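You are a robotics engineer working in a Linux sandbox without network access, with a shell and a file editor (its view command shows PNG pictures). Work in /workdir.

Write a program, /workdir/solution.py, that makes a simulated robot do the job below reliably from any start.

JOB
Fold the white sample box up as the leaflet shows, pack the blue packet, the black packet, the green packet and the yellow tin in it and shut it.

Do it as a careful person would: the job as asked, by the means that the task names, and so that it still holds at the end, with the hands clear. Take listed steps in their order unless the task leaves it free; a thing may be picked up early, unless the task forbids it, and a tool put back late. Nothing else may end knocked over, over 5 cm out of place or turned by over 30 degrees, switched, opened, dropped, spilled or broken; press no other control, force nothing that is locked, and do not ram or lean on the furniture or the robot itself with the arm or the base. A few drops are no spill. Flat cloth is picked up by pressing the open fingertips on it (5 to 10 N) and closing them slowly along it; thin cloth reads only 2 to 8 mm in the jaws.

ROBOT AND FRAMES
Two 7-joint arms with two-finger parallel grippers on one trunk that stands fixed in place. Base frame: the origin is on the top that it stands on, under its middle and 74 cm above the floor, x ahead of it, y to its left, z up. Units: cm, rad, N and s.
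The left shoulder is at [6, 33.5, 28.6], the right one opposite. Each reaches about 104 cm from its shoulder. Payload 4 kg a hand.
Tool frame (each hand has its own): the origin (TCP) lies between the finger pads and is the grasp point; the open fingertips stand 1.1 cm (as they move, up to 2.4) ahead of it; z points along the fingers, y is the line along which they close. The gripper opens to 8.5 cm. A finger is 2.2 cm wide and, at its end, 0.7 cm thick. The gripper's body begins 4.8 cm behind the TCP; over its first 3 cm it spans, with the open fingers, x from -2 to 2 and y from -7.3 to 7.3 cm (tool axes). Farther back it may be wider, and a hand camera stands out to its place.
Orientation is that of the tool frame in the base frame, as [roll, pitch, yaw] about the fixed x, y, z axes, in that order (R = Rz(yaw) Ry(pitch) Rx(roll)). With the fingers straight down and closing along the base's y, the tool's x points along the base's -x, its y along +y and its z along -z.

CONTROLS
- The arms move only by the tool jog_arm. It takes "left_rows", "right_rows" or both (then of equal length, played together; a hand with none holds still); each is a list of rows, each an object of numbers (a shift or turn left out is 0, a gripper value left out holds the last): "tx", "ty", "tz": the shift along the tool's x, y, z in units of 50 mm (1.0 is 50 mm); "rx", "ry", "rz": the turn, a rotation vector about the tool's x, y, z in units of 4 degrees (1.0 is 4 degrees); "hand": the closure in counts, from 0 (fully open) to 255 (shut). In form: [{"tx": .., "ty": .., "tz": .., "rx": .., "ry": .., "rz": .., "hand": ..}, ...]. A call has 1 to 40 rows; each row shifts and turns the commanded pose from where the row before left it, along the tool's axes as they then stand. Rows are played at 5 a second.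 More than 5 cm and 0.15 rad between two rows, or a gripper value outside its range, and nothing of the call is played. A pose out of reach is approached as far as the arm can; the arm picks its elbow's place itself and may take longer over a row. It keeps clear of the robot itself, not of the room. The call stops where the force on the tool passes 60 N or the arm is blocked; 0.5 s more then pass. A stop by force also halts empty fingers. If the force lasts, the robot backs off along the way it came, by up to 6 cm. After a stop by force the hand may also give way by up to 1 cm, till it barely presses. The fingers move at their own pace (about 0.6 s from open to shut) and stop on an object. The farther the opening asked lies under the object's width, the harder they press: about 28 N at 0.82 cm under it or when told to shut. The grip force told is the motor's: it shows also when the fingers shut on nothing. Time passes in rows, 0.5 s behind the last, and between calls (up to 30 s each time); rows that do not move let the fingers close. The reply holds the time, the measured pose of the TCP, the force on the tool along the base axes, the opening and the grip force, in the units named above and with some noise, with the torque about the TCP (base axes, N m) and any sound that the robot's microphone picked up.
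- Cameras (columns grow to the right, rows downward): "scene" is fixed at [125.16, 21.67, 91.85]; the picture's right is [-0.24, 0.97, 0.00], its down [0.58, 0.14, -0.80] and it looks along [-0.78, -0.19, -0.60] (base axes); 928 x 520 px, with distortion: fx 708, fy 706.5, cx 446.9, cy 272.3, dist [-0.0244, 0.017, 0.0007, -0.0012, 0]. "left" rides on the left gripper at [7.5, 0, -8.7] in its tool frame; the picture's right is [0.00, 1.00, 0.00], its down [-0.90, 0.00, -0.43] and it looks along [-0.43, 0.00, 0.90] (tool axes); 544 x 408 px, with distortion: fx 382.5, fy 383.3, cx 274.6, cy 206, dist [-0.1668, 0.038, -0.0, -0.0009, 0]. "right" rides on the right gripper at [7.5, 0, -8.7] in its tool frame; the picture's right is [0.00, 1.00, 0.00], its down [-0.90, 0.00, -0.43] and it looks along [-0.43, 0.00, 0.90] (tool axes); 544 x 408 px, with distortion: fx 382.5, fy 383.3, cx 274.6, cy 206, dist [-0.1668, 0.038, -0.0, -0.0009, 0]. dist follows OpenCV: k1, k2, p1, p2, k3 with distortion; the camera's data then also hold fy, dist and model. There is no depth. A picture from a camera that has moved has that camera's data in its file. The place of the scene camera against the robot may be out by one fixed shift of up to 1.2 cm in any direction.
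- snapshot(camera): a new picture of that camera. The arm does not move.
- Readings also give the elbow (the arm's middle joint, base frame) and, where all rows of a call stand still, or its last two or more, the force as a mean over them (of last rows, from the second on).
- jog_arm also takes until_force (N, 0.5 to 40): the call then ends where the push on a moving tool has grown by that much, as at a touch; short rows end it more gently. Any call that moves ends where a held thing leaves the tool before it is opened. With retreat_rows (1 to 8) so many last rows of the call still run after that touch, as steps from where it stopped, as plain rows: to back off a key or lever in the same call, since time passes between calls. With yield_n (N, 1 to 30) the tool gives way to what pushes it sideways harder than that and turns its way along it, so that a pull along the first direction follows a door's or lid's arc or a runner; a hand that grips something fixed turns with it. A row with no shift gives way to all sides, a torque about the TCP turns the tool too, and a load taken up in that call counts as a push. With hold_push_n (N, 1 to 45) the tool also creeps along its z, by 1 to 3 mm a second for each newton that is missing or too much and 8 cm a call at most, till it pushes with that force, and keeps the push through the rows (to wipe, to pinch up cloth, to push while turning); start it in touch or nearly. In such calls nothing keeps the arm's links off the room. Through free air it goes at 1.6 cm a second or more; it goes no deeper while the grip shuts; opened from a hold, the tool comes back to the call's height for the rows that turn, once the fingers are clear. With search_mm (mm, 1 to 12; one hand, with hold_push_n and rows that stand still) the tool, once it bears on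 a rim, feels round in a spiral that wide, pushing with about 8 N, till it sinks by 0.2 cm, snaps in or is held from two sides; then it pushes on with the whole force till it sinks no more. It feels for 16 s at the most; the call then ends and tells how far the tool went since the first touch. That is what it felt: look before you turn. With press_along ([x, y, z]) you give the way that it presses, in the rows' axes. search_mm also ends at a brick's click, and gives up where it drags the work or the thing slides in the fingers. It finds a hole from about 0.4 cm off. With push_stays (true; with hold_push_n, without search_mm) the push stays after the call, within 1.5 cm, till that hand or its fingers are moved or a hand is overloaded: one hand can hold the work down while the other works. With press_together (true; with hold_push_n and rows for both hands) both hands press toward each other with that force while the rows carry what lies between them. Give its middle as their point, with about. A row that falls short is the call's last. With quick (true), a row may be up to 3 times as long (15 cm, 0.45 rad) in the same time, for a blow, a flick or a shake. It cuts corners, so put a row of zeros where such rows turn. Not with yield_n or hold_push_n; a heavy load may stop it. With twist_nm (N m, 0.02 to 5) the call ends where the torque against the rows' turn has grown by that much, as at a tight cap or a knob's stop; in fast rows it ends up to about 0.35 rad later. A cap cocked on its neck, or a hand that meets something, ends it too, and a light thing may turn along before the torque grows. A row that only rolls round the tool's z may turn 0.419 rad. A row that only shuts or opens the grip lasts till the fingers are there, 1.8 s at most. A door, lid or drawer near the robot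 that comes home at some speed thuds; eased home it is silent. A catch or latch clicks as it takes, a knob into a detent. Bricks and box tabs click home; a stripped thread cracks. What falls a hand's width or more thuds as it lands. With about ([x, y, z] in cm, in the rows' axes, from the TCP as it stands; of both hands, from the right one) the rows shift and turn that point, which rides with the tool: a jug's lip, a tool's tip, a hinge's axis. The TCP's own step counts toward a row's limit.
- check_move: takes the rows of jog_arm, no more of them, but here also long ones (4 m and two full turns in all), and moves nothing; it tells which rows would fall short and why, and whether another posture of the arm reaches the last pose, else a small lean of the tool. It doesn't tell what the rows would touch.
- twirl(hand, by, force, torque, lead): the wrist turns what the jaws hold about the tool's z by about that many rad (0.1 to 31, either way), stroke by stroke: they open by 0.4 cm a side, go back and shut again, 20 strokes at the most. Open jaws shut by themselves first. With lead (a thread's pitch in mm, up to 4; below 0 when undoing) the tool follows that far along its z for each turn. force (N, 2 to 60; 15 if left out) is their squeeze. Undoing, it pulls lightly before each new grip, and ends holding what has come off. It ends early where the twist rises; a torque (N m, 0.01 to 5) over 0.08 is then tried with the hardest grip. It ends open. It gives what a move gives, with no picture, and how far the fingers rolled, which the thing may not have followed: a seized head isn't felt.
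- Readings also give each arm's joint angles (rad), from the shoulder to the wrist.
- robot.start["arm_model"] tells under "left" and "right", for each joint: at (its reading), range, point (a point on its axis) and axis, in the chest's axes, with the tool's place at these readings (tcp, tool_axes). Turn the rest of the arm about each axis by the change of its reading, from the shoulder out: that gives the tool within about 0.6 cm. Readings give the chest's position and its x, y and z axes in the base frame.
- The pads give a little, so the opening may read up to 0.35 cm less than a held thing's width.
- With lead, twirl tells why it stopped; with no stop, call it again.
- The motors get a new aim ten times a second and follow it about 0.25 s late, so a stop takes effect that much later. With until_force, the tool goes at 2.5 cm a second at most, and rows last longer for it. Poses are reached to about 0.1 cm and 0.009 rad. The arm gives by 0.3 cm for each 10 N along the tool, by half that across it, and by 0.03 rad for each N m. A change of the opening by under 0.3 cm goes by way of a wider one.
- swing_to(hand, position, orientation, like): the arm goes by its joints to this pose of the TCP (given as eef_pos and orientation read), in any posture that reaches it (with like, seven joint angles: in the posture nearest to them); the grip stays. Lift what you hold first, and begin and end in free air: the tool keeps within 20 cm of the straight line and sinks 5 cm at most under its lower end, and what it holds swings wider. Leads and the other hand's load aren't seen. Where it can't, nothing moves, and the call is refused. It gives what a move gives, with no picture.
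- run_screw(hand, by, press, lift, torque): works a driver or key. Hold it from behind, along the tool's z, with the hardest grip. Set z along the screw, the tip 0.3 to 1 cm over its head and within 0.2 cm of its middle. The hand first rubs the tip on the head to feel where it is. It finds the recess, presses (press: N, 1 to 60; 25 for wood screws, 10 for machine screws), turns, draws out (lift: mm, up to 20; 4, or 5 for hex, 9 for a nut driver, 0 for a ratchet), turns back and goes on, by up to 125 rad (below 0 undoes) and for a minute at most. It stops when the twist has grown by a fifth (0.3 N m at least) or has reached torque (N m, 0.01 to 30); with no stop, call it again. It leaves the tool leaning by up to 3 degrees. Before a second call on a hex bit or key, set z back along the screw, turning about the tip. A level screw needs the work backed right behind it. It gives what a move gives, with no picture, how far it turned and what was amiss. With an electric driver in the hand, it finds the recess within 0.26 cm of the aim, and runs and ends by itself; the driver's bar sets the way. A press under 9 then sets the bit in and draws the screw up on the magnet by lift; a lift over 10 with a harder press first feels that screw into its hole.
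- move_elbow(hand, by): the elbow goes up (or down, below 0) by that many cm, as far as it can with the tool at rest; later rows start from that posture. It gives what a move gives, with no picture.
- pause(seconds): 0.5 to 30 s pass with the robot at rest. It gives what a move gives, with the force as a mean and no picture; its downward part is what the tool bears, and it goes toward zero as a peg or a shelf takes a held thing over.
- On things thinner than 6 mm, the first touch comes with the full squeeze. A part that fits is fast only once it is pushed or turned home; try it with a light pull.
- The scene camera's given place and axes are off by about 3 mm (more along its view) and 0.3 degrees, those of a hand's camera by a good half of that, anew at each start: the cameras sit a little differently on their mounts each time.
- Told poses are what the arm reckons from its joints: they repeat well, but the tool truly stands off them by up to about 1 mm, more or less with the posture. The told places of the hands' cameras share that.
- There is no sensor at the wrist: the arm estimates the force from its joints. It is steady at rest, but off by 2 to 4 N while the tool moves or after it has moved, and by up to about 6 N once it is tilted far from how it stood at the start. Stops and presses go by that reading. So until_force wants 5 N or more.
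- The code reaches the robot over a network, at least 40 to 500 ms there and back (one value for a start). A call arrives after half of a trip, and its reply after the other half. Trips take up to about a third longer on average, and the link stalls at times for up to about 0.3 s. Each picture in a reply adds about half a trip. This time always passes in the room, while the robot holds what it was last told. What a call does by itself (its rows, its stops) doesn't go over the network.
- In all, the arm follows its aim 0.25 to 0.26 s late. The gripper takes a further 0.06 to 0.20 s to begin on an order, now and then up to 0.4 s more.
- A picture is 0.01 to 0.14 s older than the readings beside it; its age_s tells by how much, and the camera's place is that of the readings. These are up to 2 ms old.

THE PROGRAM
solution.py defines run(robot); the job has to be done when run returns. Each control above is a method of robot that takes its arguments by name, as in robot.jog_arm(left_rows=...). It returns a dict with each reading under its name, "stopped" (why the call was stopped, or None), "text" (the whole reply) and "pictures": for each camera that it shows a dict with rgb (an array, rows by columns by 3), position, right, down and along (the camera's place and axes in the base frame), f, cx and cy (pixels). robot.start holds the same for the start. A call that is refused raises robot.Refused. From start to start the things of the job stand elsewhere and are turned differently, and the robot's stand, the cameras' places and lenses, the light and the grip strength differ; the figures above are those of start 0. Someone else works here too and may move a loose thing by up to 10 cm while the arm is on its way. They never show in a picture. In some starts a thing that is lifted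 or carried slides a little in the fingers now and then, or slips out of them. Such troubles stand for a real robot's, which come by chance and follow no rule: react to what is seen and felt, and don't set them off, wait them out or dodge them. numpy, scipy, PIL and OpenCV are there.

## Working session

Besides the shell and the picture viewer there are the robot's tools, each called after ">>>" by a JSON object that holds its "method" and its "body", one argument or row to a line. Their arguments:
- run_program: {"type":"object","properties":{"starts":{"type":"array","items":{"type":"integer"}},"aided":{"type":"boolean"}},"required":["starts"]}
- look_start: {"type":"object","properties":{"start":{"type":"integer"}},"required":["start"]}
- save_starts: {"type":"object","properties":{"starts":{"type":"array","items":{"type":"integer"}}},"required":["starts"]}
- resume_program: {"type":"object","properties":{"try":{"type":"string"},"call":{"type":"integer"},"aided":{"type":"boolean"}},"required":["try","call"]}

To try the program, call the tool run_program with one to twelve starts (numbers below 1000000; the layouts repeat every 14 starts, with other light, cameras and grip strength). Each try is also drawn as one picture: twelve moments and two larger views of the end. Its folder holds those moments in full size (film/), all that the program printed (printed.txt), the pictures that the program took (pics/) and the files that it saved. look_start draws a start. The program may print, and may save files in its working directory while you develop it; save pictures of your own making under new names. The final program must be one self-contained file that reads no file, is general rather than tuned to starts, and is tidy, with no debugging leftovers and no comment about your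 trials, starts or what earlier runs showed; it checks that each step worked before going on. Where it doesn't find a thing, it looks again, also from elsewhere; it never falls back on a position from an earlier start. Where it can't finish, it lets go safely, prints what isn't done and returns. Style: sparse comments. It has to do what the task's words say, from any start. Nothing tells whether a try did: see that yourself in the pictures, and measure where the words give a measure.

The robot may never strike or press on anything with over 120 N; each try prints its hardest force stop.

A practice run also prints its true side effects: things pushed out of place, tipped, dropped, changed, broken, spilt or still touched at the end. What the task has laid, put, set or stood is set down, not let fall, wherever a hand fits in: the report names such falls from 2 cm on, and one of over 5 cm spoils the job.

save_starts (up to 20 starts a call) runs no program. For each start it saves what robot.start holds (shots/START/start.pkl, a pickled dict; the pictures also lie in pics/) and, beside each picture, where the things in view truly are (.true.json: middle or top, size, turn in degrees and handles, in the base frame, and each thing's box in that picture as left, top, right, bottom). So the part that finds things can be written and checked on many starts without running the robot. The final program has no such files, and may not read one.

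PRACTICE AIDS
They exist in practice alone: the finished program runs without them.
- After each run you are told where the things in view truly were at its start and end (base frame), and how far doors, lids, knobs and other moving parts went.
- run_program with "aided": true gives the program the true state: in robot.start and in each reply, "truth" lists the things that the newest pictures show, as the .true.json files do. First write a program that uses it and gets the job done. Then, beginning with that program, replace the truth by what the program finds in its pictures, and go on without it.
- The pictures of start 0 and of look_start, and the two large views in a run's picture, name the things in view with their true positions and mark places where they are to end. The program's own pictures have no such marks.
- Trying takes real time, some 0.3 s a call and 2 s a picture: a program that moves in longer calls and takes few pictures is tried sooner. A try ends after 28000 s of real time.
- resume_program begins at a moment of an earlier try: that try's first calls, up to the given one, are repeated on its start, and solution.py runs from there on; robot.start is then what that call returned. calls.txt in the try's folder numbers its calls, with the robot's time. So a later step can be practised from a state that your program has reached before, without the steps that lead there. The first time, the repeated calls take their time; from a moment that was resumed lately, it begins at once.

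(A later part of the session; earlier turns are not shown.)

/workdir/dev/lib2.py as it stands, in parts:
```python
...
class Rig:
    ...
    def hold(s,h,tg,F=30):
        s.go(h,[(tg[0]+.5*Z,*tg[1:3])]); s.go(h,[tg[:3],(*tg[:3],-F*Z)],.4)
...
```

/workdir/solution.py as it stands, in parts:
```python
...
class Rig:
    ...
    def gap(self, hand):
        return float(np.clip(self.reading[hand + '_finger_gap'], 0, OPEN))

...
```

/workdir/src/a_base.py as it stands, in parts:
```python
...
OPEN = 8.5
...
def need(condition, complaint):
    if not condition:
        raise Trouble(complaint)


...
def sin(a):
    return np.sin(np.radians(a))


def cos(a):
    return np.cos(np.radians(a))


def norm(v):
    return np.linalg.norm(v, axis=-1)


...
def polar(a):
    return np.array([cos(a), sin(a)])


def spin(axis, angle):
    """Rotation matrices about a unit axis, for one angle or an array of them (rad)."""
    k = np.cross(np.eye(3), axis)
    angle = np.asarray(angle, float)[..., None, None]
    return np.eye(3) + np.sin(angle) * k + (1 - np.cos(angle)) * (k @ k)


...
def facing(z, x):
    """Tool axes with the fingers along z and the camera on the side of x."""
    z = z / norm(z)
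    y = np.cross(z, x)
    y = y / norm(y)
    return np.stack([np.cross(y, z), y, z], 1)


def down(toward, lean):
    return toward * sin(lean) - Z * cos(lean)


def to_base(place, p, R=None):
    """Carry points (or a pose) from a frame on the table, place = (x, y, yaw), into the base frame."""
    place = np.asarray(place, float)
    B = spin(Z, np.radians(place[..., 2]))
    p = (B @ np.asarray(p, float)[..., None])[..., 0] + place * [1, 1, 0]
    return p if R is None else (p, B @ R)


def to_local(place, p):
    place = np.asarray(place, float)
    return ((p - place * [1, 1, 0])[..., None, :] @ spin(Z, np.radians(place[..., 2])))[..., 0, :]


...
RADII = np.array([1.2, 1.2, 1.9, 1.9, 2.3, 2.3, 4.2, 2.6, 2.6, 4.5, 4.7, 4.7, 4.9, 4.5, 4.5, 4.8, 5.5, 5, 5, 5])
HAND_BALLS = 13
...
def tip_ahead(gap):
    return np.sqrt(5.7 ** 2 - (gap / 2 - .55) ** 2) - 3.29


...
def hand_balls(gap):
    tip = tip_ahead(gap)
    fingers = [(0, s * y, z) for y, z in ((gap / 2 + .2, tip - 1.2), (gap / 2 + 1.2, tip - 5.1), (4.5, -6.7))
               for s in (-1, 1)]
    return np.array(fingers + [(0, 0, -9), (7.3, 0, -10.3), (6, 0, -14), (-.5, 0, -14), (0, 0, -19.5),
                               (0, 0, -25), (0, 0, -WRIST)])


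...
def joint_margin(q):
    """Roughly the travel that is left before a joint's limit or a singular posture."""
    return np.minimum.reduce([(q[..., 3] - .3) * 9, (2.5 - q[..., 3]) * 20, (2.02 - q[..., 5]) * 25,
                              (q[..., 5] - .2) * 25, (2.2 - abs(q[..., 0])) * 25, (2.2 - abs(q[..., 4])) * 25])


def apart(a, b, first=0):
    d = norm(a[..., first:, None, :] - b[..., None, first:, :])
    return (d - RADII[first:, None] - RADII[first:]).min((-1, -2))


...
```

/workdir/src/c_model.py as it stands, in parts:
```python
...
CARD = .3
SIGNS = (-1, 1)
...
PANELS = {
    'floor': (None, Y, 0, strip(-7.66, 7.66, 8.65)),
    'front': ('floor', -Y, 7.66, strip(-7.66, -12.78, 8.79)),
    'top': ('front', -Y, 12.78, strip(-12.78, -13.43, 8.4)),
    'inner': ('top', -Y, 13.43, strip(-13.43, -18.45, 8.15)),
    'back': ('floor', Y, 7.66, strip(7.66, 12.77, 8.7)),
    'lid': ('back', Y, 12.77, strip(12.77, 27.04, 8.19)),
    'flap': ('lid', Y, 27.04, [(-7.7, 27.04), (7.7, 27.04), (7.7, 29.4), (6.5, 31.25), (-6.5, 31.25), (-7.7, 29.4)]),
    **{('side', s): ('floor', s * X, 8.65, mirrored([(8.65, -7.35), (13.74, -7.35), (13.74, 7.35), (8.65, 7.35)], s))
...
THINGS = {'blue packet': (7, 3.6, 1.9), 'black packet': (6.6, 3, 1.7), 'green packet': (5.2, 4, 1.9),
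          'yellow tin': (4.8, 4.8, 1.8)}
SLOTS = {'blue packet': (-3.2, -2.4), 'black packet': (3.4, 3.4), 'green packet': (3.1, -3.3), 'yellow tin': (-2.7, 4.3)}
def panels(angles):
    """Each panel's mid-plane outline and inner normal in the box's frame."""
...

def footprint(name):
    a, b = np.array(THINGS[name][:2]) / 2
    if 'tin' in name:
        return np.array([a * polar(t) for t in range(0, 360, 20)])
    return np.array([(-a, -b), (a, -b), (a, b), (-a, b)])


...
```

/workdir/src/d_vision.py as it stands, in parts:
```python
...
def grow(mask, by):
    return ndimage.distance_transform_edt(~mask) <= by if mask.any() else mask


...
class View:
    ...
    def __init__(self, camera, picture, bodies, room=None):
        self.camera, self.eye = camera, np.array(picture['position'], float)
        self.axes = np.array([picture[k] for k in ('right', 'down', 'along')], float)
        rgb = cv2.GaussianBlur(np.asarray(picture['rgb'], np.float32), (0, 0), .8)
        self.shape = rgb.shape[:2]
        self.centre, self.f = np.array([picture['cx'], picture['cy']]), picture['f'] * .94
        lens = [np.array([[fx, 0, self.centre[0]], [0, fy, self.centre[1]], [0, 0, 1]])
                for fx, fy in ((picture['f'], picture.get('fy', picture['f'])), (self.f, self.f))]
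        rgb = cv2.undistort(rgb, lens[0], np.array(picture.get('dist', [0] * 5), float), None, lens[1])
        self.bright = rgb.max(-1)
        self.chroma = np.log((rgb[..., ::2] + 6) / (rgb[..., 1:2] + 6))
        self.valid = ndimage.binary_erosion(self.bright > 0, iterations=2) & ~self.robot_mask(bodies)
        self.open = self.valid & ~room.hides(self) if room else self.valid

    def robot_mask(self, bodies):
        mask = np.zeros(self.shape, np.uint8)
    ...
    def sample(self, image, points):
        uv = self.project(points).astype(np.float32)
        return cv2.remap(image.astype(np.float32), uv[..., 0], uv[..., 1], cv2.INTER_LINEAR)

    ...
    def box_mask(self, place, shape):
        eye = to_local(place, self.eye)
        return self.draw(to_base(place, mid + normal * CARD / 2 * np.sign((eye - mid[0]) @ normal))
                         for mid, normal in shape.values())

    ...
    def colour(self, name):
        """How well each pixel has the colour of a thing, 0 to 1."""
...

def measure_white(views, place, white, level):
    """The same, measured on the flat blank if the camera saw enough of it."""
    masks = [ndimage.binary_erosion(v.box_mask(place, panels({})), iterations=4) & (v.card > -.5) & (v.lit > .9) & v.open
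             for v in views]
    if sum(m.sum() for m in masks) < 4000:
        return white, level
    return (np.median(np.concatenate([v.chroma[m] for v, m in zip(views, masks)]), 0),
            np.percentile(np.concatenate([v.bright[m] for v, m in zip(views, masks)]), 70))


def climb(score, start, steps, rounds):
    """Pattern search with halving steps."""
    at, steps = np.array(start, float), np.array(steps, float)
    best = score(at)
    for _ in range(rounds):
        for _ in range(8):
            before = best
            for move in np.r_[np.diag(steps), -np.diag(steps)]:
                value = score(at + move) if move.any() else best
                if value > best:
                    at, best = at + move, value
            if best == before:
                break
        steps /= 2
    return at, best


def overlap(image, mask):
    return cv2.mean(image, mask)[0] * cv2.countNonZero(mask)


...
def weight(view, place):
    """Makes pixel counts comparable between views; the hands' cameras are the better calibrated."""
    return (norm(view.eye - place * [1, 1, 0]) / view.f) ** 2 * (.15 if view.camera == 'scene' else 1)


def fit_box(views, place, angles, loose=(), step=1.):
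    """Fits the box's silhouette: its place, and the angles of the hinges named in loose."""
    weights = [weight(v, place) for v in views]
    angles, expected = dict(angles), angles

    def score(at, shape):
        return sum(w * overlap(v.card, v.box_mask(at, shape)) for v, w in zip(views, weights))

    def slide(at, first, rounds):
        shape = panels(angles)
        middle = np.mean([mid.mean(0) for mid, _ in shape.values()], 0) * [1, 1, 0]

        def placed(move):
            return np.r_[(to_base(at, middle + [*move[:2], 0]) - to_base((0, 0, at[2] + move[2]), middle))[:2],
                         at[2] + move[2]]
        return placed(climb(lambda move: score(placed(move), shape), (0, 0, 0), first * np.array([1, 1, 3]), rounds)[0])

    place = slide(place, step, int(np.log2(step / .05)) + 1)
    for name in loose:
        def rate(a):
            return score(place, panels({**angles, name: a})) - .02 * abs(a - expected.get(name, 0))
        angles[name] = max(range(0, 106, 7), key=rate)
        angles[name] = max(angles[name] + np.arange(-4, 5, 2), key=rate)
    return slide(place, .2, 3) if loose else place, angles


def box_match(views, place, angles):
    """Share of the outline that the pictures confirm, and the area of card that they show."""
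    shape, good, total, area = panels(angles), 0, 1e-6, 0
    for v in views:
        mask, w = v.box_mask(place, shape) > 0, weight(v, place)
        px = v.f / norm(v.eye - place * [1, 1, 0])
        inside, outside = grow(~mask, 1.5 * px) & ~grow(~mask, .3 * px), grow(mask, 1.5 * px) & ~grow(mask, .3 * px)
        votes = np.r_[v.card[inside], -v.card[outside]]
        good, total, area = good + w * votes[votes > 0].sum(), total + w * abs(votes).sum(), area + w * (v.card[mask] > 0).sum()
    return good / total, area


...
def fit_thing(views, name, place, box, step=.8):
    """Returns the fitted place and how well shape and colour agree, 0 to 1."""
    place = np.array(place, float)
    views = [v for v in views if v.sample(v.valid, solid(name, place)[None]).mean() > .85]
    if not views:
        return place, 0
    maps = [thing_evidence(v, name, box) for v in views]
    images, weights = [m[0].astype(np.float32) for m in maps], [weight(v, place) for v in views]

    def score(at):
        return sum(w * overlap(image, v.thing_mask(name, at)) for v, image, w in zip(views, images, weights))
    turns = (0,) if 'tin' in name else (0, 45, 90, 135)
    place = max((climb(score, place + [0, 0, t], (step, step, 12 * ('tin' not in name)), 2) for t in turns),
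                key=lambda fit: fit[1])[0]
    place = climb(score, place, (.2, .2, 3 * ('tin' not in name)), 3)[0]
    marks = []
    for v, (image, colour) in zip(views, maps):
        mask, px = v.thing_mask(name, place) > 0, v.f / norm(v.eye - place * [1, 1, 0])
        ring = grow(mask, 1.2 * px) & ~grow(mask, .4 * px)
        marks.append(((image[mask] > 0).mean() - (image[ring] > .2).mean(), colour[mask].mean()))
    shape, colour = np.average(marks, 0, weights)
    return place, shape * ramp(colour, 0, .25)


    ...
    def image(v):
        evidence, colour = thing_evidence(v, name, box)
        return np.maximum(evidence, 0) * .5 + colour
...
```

View /workdir/dev/v.png

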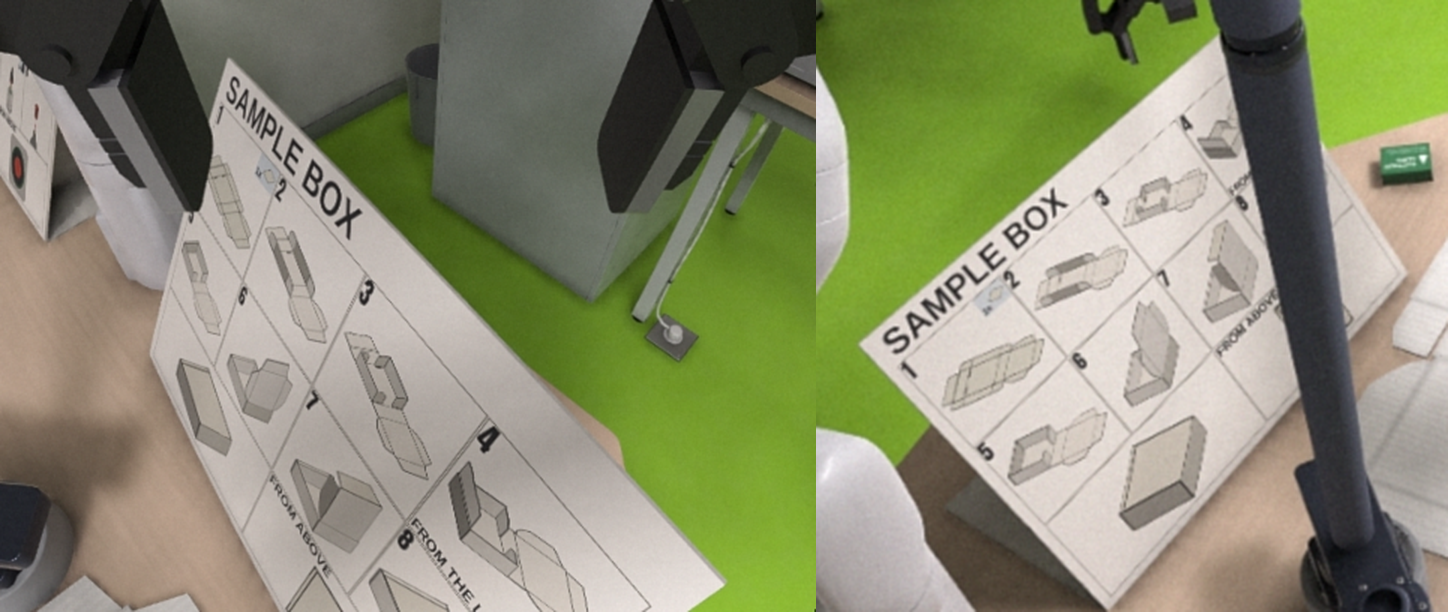

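```bash
cd /workdir/src; python3 - <<'E'
s=open('c_model.py').read()
s=s.replace("[(-7.7, 27.04), (7.7, 27.04), (7.7, 29.4), (6.5, 31.25), (-6.5, 31.25), (-7.7, 29.4)]","[(-7.7, 27.04), (7.7, 27.04), (6.5, 31.25), (-6.5, 31.25)]")
s=s.replace('''def footprint(name):''','''def edge_points(outline, spacing):
    return np.concatenate([np.linspace(a, b, int(norm(b - a) / spacing) + 1, endpoint=False)
                           for a, b in zip(outline, np.roll(outline, -1, 0))])


def box_points(angles, spacing=2.5):
    """Points on the edges of all panels and within the large ones."""
    shape = panels(angles)
    outlines = [mid for mid, _ in shape.values()]
    outlines += [(shape[k][0] + shape[k][0].mean(0)) / 2 for k in ('floor', 'lid')]
    points = np.concatenate([edge_points(outline, spacing) for outline in outlines])
    return points[np.unique(np.round(points / spacing * 2), axis=0, return_index=True)[1]]


def box_middle(angles):
    return np.mean([mid.mean(0) for mid, _ in panels(angles).values()], 0) * [1, 1, 0] + 2 * Y


def from_thing(name, place, points):
    """Distance across the table from a thing's outline."""
    p, half = abs(to_local(place, points)[..., :2]), np.array(THINGS[name][:2]) / 2
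    if 'tin' in name:
        return norm(p) - half[0]
    return norm(np.maximum(p - half, 0)) + np.minimum((p - half).max(-1), 0)


def footprint(name):''')
open('c_model.py','w').write(s)

s=open('a_base.py').read()
s=s.replace('''def apart(a, b, first=0):
    d = norm(a[..., first:, None, :] - b[..., None, first:, :])
    return (d - RADII[first:, None] - RADII[first:]).min((-1, -2))''','''def apart(a, b, which_a=slice(None), which_b=slice(None)):
    d = norm(a[..., which_a, None, :] - b[..., None, which_b, :])
    return (d - RADII[which_a, None] - RADII[which_b]).min((-1, -2))''')
s=s.replace("(q[..., 3] - .3) * 9","(q[..., 3] - .42) * 9")
open('a_base.py','w').write(s)

s=open('d_vision.py').read()
a=s.index('def measure_white'); b=s.index('def climb'); s=s[:a]+s[b:]
s=s.replace("return ndimage.distance_transform_edt(~mask) <= by if mask.any() else mask","return cv2.distanceTransform((mask == 0).astype(np.uint8), cv2.DIST_L2, 5) <= by")
a=s.index('def fit_box'); b=s.index('def box_match')
s=s[:a]+'''def fit_box(views, place, angles, loose=(), step=1.):
    """Fits the box's silhouette and cut edges: its place, and the angles of the hinges named in loose."""
    weights = [weight(v, place) for v in views]
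    angles, expected, middle = dict(angles), angles, box_middle(angles)

    def covered(at, shape):
        return sum(w * overlap(v.card, v.box_mask(at, shape)) for v, w in zip(views, weights))

    def slide(at, first, rounds):
        shape = panels(angles)

        def placed(move):
            yaw = at[2] + move[2]
            return np.r_[(to_base(at, middle + [*move[:2], 0]) - to_base((0, 0, yaw), middle))[:2], yaw]
        return placed(climb(lambda move: covered(placed(move), shape), (0, 0, 0), first * np.array([1, 1, 3]), rounds)[0])

    def rate(name, angle):
        shape = panels({**angles, name: angle})
        edge = edge_points(shape[name][0], .25)
        edge = to_base(place, edge[edge[:, 2] > max(edge[:, 2].max() - 1.2, 1.5)])
        lines = sum(v.sample(v.lines, edge[None]).sum() for v in views if v.camera != 'scene' and len(edge))
        return covered(place, shape) + .5 * lines - .01 * abs(angle - expected.get(name, 0))

    place = slide(place, step, int(np.log2(step / .05)) + 1)
    for name in loose:
        coarse = max(range(0, 106, 3), key=lambda a: rate(name, a))
        angles[name] = max(range(coarse - 2, coarse + 3), key=lambda a: rate(name, a))
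    return slide(place, .2, 3) if loose else place, angles


'''+s[b:]
s=s.replace('''        self.valid = nd''','''        dip = cv2.morphologyEx(self.bright, cv2.MORPH_BLACKHAT, np.ones((9, 9), np.uint8))
        self.valid = nd''').replace('''if room else self.valid
''','''if room else self.valid
        self.lines = cv2.GaussianBlur(dip / (dip + self.bright + 20) * self.open, (0, 0), 1)
''')
s=s.replace('''        marks.append(((image[mask] > 0).mean() - (image[ring] > .2).mean(), colour[mask].mean()))''','''        inside, around = (cv2.mean(np.dstack([image > 0, image > .2, colour]), m.astype(np.uint8)) for m in (mask, ring))
        marks.append((inside[0] - around[1], inside[2]))''')
open('d_vision.py','w').write(s)
E
cat > e_steps.py <<'E'

# ---------------------------------------------------------------- the folds, in the box's frame

def tip(point, R, gap=OPEN, edge=0., grip=None, push=(0, 0, 0)):
    """The pose that puts the fingertips' middle, plus edge, at point."""
    return np.asarray(point, float) - edge - R[:, 2] * tip_ahead(gap), R, gap if grip is None else grip, np.array(push)


def nudge(point, toward, lean=0, gap=OPEN, push=(0, 0, 0)):
    """Both fingertips side by side, their leading edge at point, the camera trailing."""
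    R = facing(down(toward, lean), -toward)
    return tip(point, R, gap, -1.1 * R[:, 0], push=push)


def raised(pose, by):
    return (pose[0] + by * Z, *pose[1:3])


def centres_of(poses):
    return np.array([p + hand_balls(gap) @ R.T for p, R, gap, *_ in poses])


def key_poses(poses):
    """The first pose and the few others that differ most, in their order."""
    shapes = centres_of(poses)[:, [0, 7, HAND_BALLS - 1]]
    chosen = [0]
    while True:
        away = norm(shapes[:, None] - shapes[chosen]).max(-1).min(-1)
        if away.max() < 4.5 or len(chosen) == 7:
            return [poses[i] for i in sorted(chosen)]
        chosen.append(away.argmax())


class Way:
    """One hand's part in a step: named stretches of poses, begun from a hover above the first."""

    def __init__(self, drawback=0., hover=7., **stretches):
        self.stretches, self.drawback = stretches, drawback
        self.poses = [pose for stretch in stretches.values() for pose in stretch]
        self.hover = raised(self.poses[0], hover)
        self.keys = key_poses([self.hover] + self.poses)
        self.centres = centres_of(self.poses)
        self.helpers = [None]

    def __getitem__(self, name):
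        return self.stretches[name]

    def from_points(self, points):
        return (norm(self.centres[:, :, None] - points) - RADII[:HAND_BALLS, None]).min(initial=9)

    def low(self):
        """Points that outline where the hand comes down to the height of the things."""
        radii = np.broadcast_to(RADII[:HAND_BALLS], self.centres.shape[:2])
        low = self.centres[..., 2] - radii < 2.2
        return np.concatenate([self.centres[low] + radii[low][:, None] * d for d in (X, -X, Y, -Y)])


def holders(work, spots, away, standing, force):
    """Ways for the other hand to press the blank down, clear of the working hand and the standing walls."""
    walls = box_points(standing, 1)
    walls, found, hand = walls[walls[:, 2] > 1], [], slice(HAND_BALLS)
    for lean, turn, side in itertools.product((0, 20, 35), (0, 45, -45, 90, -90), (1, -1)):
        back = spin(Z, np.radians(turn)) @ away
        R = facing(down(-back, lean), side * back)
        for rank, spot in enumerate(spots):
            touch = tip((*spot, CARD + 1.1 * sin(lean)), R, 0)
            way = Way(lean / 60 + rank * .2, press=[raised(touch, .8), touch, (*touch[:3], -force * Z)])
            way.foot = spot
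            if (way.from_points(walls) > .1 and (lean or side > 0)
                    and apart(work.centres, way.centres[1], hand, hand).min() > 1.2):
                found.append(way)
                break
    return sorted(found, key=lambda way: way.drawback)


class Step:
    """goal: the hinge angles that it leaves; least: what they have to measure; feet: points that need the table."""
    feet, least, focus = (), 0, (0, 0)

    def sweep(self, angles):
        before = box_points(angles)
        moved = [box_points({**angles, **{k: a * u + angles.get(k, 0) * (1 - u) for k, a in self.goal.items()}})
                 for u in (.5, 1)]
        points = np.concatenate([before] + moved)
        return points[np.unique(np.round(points / 2), axis=0, return_index=True)[1]]


class Crease(Step):
    """Lifts a flat panel by the friction on its edge, gets under it and overbends it, as it springs back."""

    def __init__(self, hinge, point, length, over, dwell, rest, least, spots, standing, gap=OPEN):
        self.name, self.goal, self.least, self.dwell = hinge, {hinge: rest}, least, dwell
        self.out = out = PANELS[hinge][1]
        self.feet, self.focus = [(*point, -.5)], (0, 0 if point[1] < 10 else 17)
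        self.radial = radial = lambda a: out * cos(a) + Z * sin(a)
        along = lambda a: Z * cos(a) - out * sin(a)

        def at(u, z, lean=0, push=(0, 0, 0)):
            return nudge((*point, z) + u * out, -out, lean, gap, push)

        def arc(a, r):
            return r * cos(a) + .15 * sin(a), .15 + r * sin(a) - .15 * cos(a)

        self.lifted = 30 if over else 52
        ways = dict(
            catch=[at(length + .9, 1), at(length + .8, 0, 0, -2 * Z), at(length, 0, 0, -2 * Z),
                   at(length, 0, 0, -13 * out - 2 * Z)],
            lift=[at(*arc(a, length), 0, -13 * radial(a) + 3 * along(a)) for a in (0, 4, 15, 30, 42, 52)
                  if a <= self.lifted],
            back=[at(*arc(self.lifted / 2.3, length)), at(length + .7, .9 if over else 1.5)])
        if over:
            ways['under'] = [at(length + .5, 0), at(length, 0, 0, -8 * out)] + [
                at(length * cos(a), length * (sin(a) - sin(8)), 0, -8 * radial(a) + 3 * along(a)) for a in (25, 42)]
            ways['over'] = [at(length * cos(60), .6 * length, 8, -4 * out), at(*arc(90, .7 * length), 12, -5 * out)] + [
                at(*arc(a, .72 * length), np.clip(165 - a, 0, 12), 7 * along(a)) for a in np.linspace(105, over, 5)]
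            ways['leave'] = [at(*arc(a, .75 * length), 12) for a in (145, 120) if a < over] + [
                at(*arc(90, .8 * length), 12), at(2, .9 * length, 12), at(3, 8, 12)]
        work = Way(**ways)
        work.helpers = holders(work, spots, -out, standing, 32)
        self.works = [work]

    def perform(self, act, way):
        act.hold()
        for _ in range(3):
            act.work(way['catch'][1:], .4)
            act.settle_on(way['catch'][-1], self.out)
            act.work(way['lift'], .35)
            caught = act.bears(way['lift'][-1], -self.radial(self.lifted)) > .4
            act.work(way['back'], .6)
            if caught:
                break
        if 'over' not in way.stretches:
            return need(caught, 'the edge slipped off the fingers')
        act.work(way['under'], .45)
        act.work(way['over'], .6)
        act.rig.wait(self.dwell)
        act.work(way['leave'], 1.2)


class Ear(Step):
    """Turns an ear in between the fingers, one outside it and one backing the side wall."""
    least = 68

    def __init__(self, s, t):
        self.name = ('ear', s, t)
        self.goal = {self.name: 86}

        def at(a, flip, z=1.3, u=.55, v=-.6):
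            ear, inward = t * Y * cos(a) - s * X * sin(a), -t * Y * sin(a) - s * X * cos(a)
            corner = np.array([s * (8.65 + u + 1.1 * cos(a) + .35 * sin(a)), t * (7.33 + v), z])
            return tip(corner + ear * 1.65, facing(-Z, -flip * inward), 2.6)

        self.works = [Way(hover=6, near=[at(0, f, u=3), at(0, f, u=1.5)],
                          turn=[at(a, f) for a in range(0, 91, 15)] + [at(90, f, v=-3.3)],
                          leave=[at(90, f, v=0), at(90, f, v=2.5), at(90, f, 7, v=2.8)]) for f in SIGNS]

    def perform(self, act, way):
        act.work(way['near'], 2)
        act.work(way['turn'], .6)
        act.rig.wait(1.5)
        act.work(way['leave'], 1.2)


class Front(Step):
    """Pulls the front wall up, rolls the inner wall over the ears and presses its tabs into the floor."""
    name, goal, feet = 'front', {'front': 90, 'top': 88, 'inner': 92}, [(0, -7, 1.5)]

    def __init__(self):
        self.works = [self.way(flip) for flip in SIGNS]
        for work in self.works:
            work.helpers = holders(work, [(0, 2.5), (0, 4)], Y, WALLS, 30)

    @staticmethod
    def way(flip):
        def at(u, z, lean, gap, finger=0, grip=None):
            R = facing(down(Y, lean), flip * X)
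            outward = R[:, 1] * np.sign(-R[1, 1])
            return tip((0, -7.66 - u, z), R, gap, finger * outward * gap / 2, grip)

        def pinch(a, lean, grip=0):
            return at(5.12 * cos(a) + .25 + 2.45 * sin(lean), .15 + 5.12 * sin(a) + 2.45 * cos(lean), lean, 0, 0, grip)

        def close(u, z, lean, grip=None):
            return at(u, z, lean, (.15 - u) / cos(lean), -1, grip)

        def bear(lean, z, grip, y=0, push=0):
            R = facing(down(flip * X, lean), flip * X)
            return np.array([0, -7.16 + y, z]), R, grip, -push * Z

        return Way(
            hover=5,
            scoop=[at(11.8, 4, 25, 4.5, 1), at(11.6, .45, 25, 4.5, 1), at(10.3, .5, 25, 4.5, 1), at(8.6, 1.7, 25, 4.5, 1)]
            + [pinch(0, 25)] * 4,
            pull=[pinch(a, 25 - a / 3) for a in (15, 30, 45, 60, 75, 92)],
            free=[pinch(75, 10), pinch(55, 25)] + [pinch(55, 25, 4.3)] * 3 + [at(9, 13, 22, 4.3), at(10.5, 12, 22, 4.3, -1)],
            roll=[at(u, z, 22, 4.3, -1) for u, z in ((8.5, 7.3), (5, 8), (2.5, 8.7), (0, 8.8), (-2, 8.1), (-3.2, 6.7))]
            + [close(-3.6, 5.7, 22)],
            tuck=[close(-3.4, 4.6, 22), close(-2.6, 3.6, 12), close(-1.6, 3.2, 3)] + [close(-1.6, 3.2, 3, 0)] * 3,
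            lean=[bear(0, 5.6, 0, -.17)] + [bear(0, 5.6, 1.3)] * 2 + [bear(45, 4.5, 1.3)],
            press=[bear(45, 2.9, 1.3), bear(45, 2.9, 1.3, 0, 22)] + [bear(45, 2.9, 0, 0, 22)] * 3
            + [bear(45, 2.9, 0, y, 44) for y in (0, -.5, .5, 0)],
            ease=[bear(45, 2.9, 1.3, 0, 20)] * 2 + [bear(45, 3.4, 1.3)],
            leave=[bear(45, 3.4, 3)] * 2 + [bear(45, 5, 3.5), bear(45, 10, 3.5)])

    def perform(self, act, way):
        act.hold()
        if act.angles.get('front', 0) < 25:
            act.work(way['scoop'][1:2], 1.5)
            act.work(way['scoop'][2:], .5)
            need(act.rig.gap(act.worker) > .12, 'the inner wall is not between the fingers')
            act.work(way['pull'], .6)
            act.rig.wait(2)
            act.work(way['free'], 1.2)
        act.rig.heard = ''
        act.hold()
        act.work(way['roll'][:1], 2)
        act.work(way['roll'][1:], .6)
        act.work(way['tuck'], .4)
        act.work(way['lean'], .6)
        for _ in range(3):
            act.work(way['press'], .2)
            act.work(way['ease'], .4)
            if act.rig.heard.count('click') >= 2:
                break
        act.work(way['leave'], 1)
        need(act.rig.heard.count('click') >= 2, 'the tabs did not click home')


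class Lid(Step):
    """Raises the back wall, tips the lid over its hinge, tucks the flap in and presses the lid level."""
    name, goal, least = 'lid', {'back': 90, 'lid': 90, 'flap': 90}, 84
    feet = [(x, y, .5) for x in (-8.6, 8.6) for y in (-7.6, 7.6)]

    def __init__(self):
        def rear(y, z, lean=30, push=(0, 0, 0)):
            return nudge((0, y, z), -Y, lean, push=push)

        def fore(y, z, lean=0, push=(0, 0, 0)):
            return nudge((0, y, z), Y, lean, push=push)

        def swing(a):
            end = [7.66, .15] + 5.11 * polar(.7 * a) + 14.27 * polar(a)
            return rear(*(end + (1.3 + a / 80) * polar(a + 68) + .15 * polar(a - 22)), 10)

        def on_lid(a, s):
            return [7.66, 5.26] + s * polar(90 + a) + .15 * polar(a)

        def on_flap(short, a):
            return [7.66, 5.26] + 14.27 * polar(180 - short) + 2.2 * polar(180 - short + a) + .15 * polar(90 - short + a)

        work = Way(
            loosen=[rear(30.8, 1.2, 10), rear(28.6, 1.2, 10)] + [swing(a) for a in (0, 5, 12, 22, 35, 50, 65, 80)],
            back=[swing(a) for a in (65, 50, 35, 25, 15)] + [rear(31, 7, 20)],
            up=[rear(*p) for p in ((29, 4.5), (23.5, 4.5), (20.5, 10.3), (16, 14), (12.8, 14.3), (10, 11.5), (7.9, 8.6))],
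            wait=[rear(9.5, 8.4)],
            start=[rear(*on_lid(a, 3.5), push=-3 * Y) for a in (5, 20)],
            tip=[rear(*on_lid(a, 3.5), push=-3 * Y) for a in (35, 45)] + [rear(*on_lid(60, 3.2), push=-3 * Y - 3 * Z)],
            pin=[rear(*on_lid(60, 1), push=-3 * Y - f * Z) for f in (10, 22)],
            leave=[rear(*on_lid(60, 1)), rear(9, 9)])
        pinches = [tip((0, -7.33, 2.6), facing(-Z, flip * X), 1, grip=3.5) for flip in SIGNS]
        work.helpers = [Way(
            pinch=[pinch] + [(*pinch[:2], .45)] * 3,
            let_go=[pinch] * 3 + [raised(pinch, 5), (pinch[0] + 5 * Z - 6 * Y, *pinch[1:3]), fore(-13, 7)],
            stop=[fore(-12, 2), fore(-7.85, 2)],
            duck=[fore(-7.85, 2.5, 30)],
            reach=[fore(-12, 4, 30), fore(-12, 14, 15), fore(*on_flap(30, 59) + [-.7, 1.3], 15)],
            tuck=[fore(*on_flap(*pair), 15) for pair in ((30, 59), (26, 80), (22, 100), (17, 105), (12, 102))],
            over=[fore(-8, 7, 15), fore(-8, 11, 10), fore(-3, 11, 5)],
            press=[fore(-3, 7), fore(-3, 5.3, 0, -3 * Z)],
            leave=[fore(-3, 6.2), fore(-3, 10)]) for pinch in pinches]
        self.works = [work]

    def sweep(self, angles):
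        return np.concatenate([box_points({**angles, 'back': a, 'lid': b}) for a, b in ((0, 0), (40, 10), (90, 0))])

    def perform(self, act, way):
        other = act.other
        act.help(other['pinch'])
        act.work(way['loosen'][1:2], .7)
        act.work(way['loosen'][2:], 1.2)
        act.rig.wait(2)
        act.work(way['back'], 1.2)
        act.work(way['up'], 1.2)
        act.rig.wait(2)
        act.work(way['wait'])
        act.help(other['let_go'], 3)
        act.help(other['stop'], 1.2)
        act.work(way['start'], .6)
        act.help(other['duck'], .6)
        act.work(way['tip'], .6)
        act.work(way['pin'], .4)
        act.help(other['reach'], 2)
        act.help(other['tuck'], .4)
        act.help(other['over'], 1.2)
        act.help(other['press'], .5)
        act.rig.wait(3)
        act.work(way['leave'], .5)
        act.help(other['leave'][:1], .3)
        act.help(other['leave'][1:], 2)


def grasps(name, awkward):
    """Poses that hold a thing by its width, in its own frame, and their drawbacks."""
    width, found = THINGS[name][1], []
    rolls = range(0, 360, 45 if 'tin' in name and awkward else 180)
    for cant, lean, roll in itertools.product((0, 14, -14) if awkward else (0,), (0, 15, -15, 30, -30), rolls):
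        R = spin(Z, np.radians(roll)) @ spin(X, np.radians(cant)) @ spin(Y, np.radians(lean)) @ facing(-Z, X)
        height = .5 + 1.1 * abs(sin(lean)) * .8 + (width / 2 + .5) * abs(sin(cant))
        found.append((tip((0, 0, height), R, width, grip=width + 2.5), abs(lean) / 30 + abs(cant) / 7))
    return sorted(found, key=lambda grasp: grasp[1])


class Pack(Step):
    """Only tells the planner that a hand has to reach a thing's slot."""
    goal, feet = {}, [(0, 0, 4)]

    def __init__(self, name):
        self.name = name
        self.works = [Way(drawback, put=[(*to_base((*SLOTS[name], 90), *pose[:2]), THINGS[name][1] + .8)])
                      for pose, drawback in grasps(name, False) if drawback < .6]


WALLS = {**{('side', s): 80 for s in SIGNS}, **{('ear', s, t): 86 for s in SIGNS for t in SIGNS}}


def all_steps():
    """Groups in their order; within a group any order will do."""
    tray = {**WALLS, **Front.goal}
    wings = {('wing', s): 92 for s in SIGNS}
    return [
        [Crease(('side', s), (8.65 * s, 0), 5.1, 138, 6, 80, 70, [(-3 * s, 0), (-5 * s, 0)], {('side', -s): 80})
         for s in SIGNS],
        [Ear(s, t) for s in SIGNS for t in SIGNS],
        [Crease('inner', (0, -13.1), 5.53, 0, 0, 25, 0, [(0, -1), (0, 2.5)], WALLS)],
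        [Front()],
        [Crease(('wing', s), (8.19 * s, 21.3), 4.22, 166, 2, 92, 84, [(-3 * s, 20), (-4.8 * s, 20)],
                {**tray, ('wing', -s): 92}, 4.5) for s in SIGNS]
        + [Crease('flap', (0, 27.04), 4.2, 112, 2, 59, 45, [(0, 18), (0, 16)], {**tray, **wings})],
        [Pack(name) for name in THINGS],
        [Lid()]]

E
cd ../dev; cat > t2.py <<'E'
for f in 'a_base c_model d_vision e_steps'.split(): exec(open(f'../src/{f}.py').read())
import time
np.set_printoptions(precision=2,suppress=True,linewidth=170)
t=time.time(); G=all_steps(); print(time.time()-t); hand=slice(13)
for g in G:
    for s in g:
        print(s.name,[(len(w.keys),len(w.helpers)) for w in s.works])
        w=s.works[0]
        if w.helpers[0] is not None and hasattr(w.helpers[0],'foot'): print('   ',[(h.foot,int(np.degrees(np.arccos(-h.poses[0][1][2,2]))+.5),int(np.degrees(np.arctan2(*h.poses[0][1][1::-1,0])))) for h in w.helpers])
def cl(w,pose): return apart(w.centres,centres_of([pose])[0],hand,hand).min()
print('side',cl(G[0][1].works[0],tip((-5,0,.3),facing(-Z,-X))))
print('wing',cl(G[4][1].works[0],tip((-4.5,20,.3),facing(down(X,10),-X),4.5)))
print('flap',cl(G[4][2].works[0],tip((0,18,.3),facing(down(Y,20),-Y),0)))
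print('front',cl(G[3][0].works[0],tip((0,2.5,.3),facing(down(-Y,20),Y),0)))
L=G[6][0].works[0]; print('lid',apart(centres_of(L['pin']),centres_of(L.helpers[0]['press'])[1],hand,hand).min())
print(len(box_points({})),box_middle({}),box_middle({**WALLS,**Front.goal}))
E
python3 t2.py; sed -n '/^def run/,$p' ../runs/017_start7/solution.py
```

```text
0.3352963924407959
('side', -1) [(4, 25)]
    [((3, 0), 0, 0), ((3, 0), 0, 45), ((3, 0), 0, -45), ((3, 0), 0, 90), ((3, 0), 0, -90), ((3, 0), 20, 0), ((3, 0), 20, 180), ((3, 0), 20, 45), ((3, 0), 20, -135), ((3, 0), 20, -45), ((3, 0), 20, 135), ((3, 0), 20, 90), ((3, 0), 20, -90), ((3, 0), 20, -90), ((3, 0), 20, 90), ((3, 0), 35, 0), ((3, 0), 35, 180), ((3, 0), 35, 44), ((3, 0), 35, -135), ((3, 0), 35, -44), ((3, 0), 35, 135), ((3, 0), 35, 90), ((3, 0), 35, -90), ((3, 0), 35, -90), ((3, 0), 35, 90)]
('side', 1) [(4, 25)]
    [((-3, 0), 0, 180), ((-3, 0), 0, -135), ((-3, 0), 0, 135), ((-3, 0), 0, -90), ((-3, 0), 0, 90), ((-3, 0), 20, 180), ((-3, 0), 20, 0), ((-3, 0), 20, -135), ((-3, 0), 20, 45), ((-3, 0), 20, 135), ((-3, 0), 20, -45), ((-3, 0), 20, -90), ((-3, 0), 20, 90), ((-3, 0), 20, 90), ((-3, 0), 20, -90), ((-3, 0), 35, 180), ((-3, 0), 35, 0), ((-3, 0), 35, -135), ((-3, 0), 35, 44), ((-3, 0), 35, 135), ((-3, 0), 35, -44), ((-3, 0), 35, -90), ((-3, 0), 35, 90), ((-3, 0), 35, 90), ((-3, 0), 35, -90)]
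('ear', -1, -1) [(5, 1), (6, 1)]
('ear', -1, 1) [(5, 1), (6, 1)]
('ear', 1, -1) [(5, 1), (6, 1)]
('ear', 1, 1) [(5, 1), (6, 1)]
inner [(3, 25)]
    [((0, -1), 0, 90), ((0, -1), 0, 135), ((0, -1), 0, 45), ((0, -1), 0, 180), ((0, -1), 0, 0), ((0, -1), 20, 90), ((0, -1), 20, -90), ((0, -1), 20, 135), ((0, -1), 20, -45), ((0, -1), 20, 45), ((0, -1), 20, -135), ((0, -1), 20, 180), ((0, -1), 20, 0), ((0, -1), 20, 0), ((0, -1), 20, -180), ((0, -1), 35, 90), ((0, -1), 35, -90), ((0, -1), 35, -45), ((0, -1), 35, -135), ((0, -1), 35, 180), ((0, -1), 35, 0), ((0, -1), 35, 0), ((0, -1), 35, -180), ((0, 2.5), 35, 135), ((0, 2.5), 35, 45)]
front [(7, 10), (7, 10)]
    [((0, 2.5), 20, 90), ((0, 2.5), 20, 135), ((0, 2.5), 35, 90), ((0, 2.5), 35, 135), ((0, 2.5), 35, 180), ((0, 4), 35, -90), ((0, 4), 35, -45), ((0, 4), 35, 45), ((0, 4), 35, -135), ((0, 4), 35, 0)]
('wing', -1) [(5, 17)]
    [((4.8, 20), 0, 0), ((4.8, 20), 0, 45), ((4.8, 20), 0, -45), ((3, 20), 20, 0), ((3, 20), 20, 45), ((3, 20), 20, -45), ((4.8, 20), 20, -90), ((4.8, 20), 20, 90), ((3, 20), 35, 0), ((3, 20), 35, 180), ((3, 20), 35, 44), ((3, 20), 35, -135), ((3, 20), 35, -44), ((3, 20), 35, 135), ((4.8, 20), 35, 90), ((4.8, 20), 35, -90), ((4.8, 20), 35, 90)]
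('wing', 1) [(5, 17)]
    [((-4.8, 20), 0, 180), ((-4.8, 20), 0, -135), ((-4.8, 20), 0, 135), ((-3, 20), 20, 180), ((-3, 20), 20, -135), ((-3, 20), 20, 135), ((-4.8, 20), 20, -90), ((-4.8, 20), 20, 90), ((-3, 20), 35, 180), ((-3, 20), 35, 0), ((-3, 20), 35, -135), ((-3, 20), 35, 44), ((-3, 20), 35, 135), ((-3, 20), 35, -44), ((-4.8, 20), 35, 90), ((-4.8, 20), 35, 90), ((-4.8, 20), 35, -90)]
flap [(4, 23)]
    [((0, 18), 0, -90), ((0, 18), 0, -45), ((0, 18), 0, -135), ((0, 16), 0, 0), ((0, 16), 0, -180), ((0, 18), 20, -90), ((0, 18), 20, 90), ((0, 18), 20, -45), ((0, 18), 20, 135), ((0, 18), 20, -135), ((0, 18), 20, 45), ((0, 18), 20, 0), ((0, 18), 20, 180), ((0, 18), 20, -180), ((0, 18), 20, 0), ((0, 18), 35, -90), ((0, 18), 35, 90), ((0, 18), 35, 135), ((0, 18), 35, 45), ((0, 18), 35, 0), ((0, 18), 35, 180), ((0, 18), 35, -180), ((0, 18), 35, 0)]
blue packet [(2, 1), (2, 1), (2, 1), (2, 1), (2, 1), (2, 1)]
black packet [(2, 1), (2, 1), (2, 1), (2, 1), (2, 1), (2, 1)]
green packet [(2, 1), (2, 1), (2, 1), (2, 1), (2, 1), (2, 1)]
yellow tin [(2, 1), (2, 1), (2, 1), (2, 1), (2, 1), (2, 1)]
lid [(7, 2)]
side 5.317496833830923
wing 3.7876197640664433
flap 6.78988750566604
front 2.646653618877078
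lid 8.594805599309307
211 [0.   5.75 0.  ] [0.  6.9 0. ]
def run(robot):
    g=Rig(robot); g.snap('scene'); g.box()
    f=front_up(g,'left'); H=g.at((0,2.5,.3),facing(down(-Y,20),Y),0)
    g.travel({'left':next(f),'right':(H[0]+Z,*H[1:])},9); g.hold('right',H,32); g.show('right'); next(f); log('call',g.calls-1)
    pull_up(g,'left',-1); log('call',g.calls-1)
    roll(g,'left',-1); log(g.q('left'))
```

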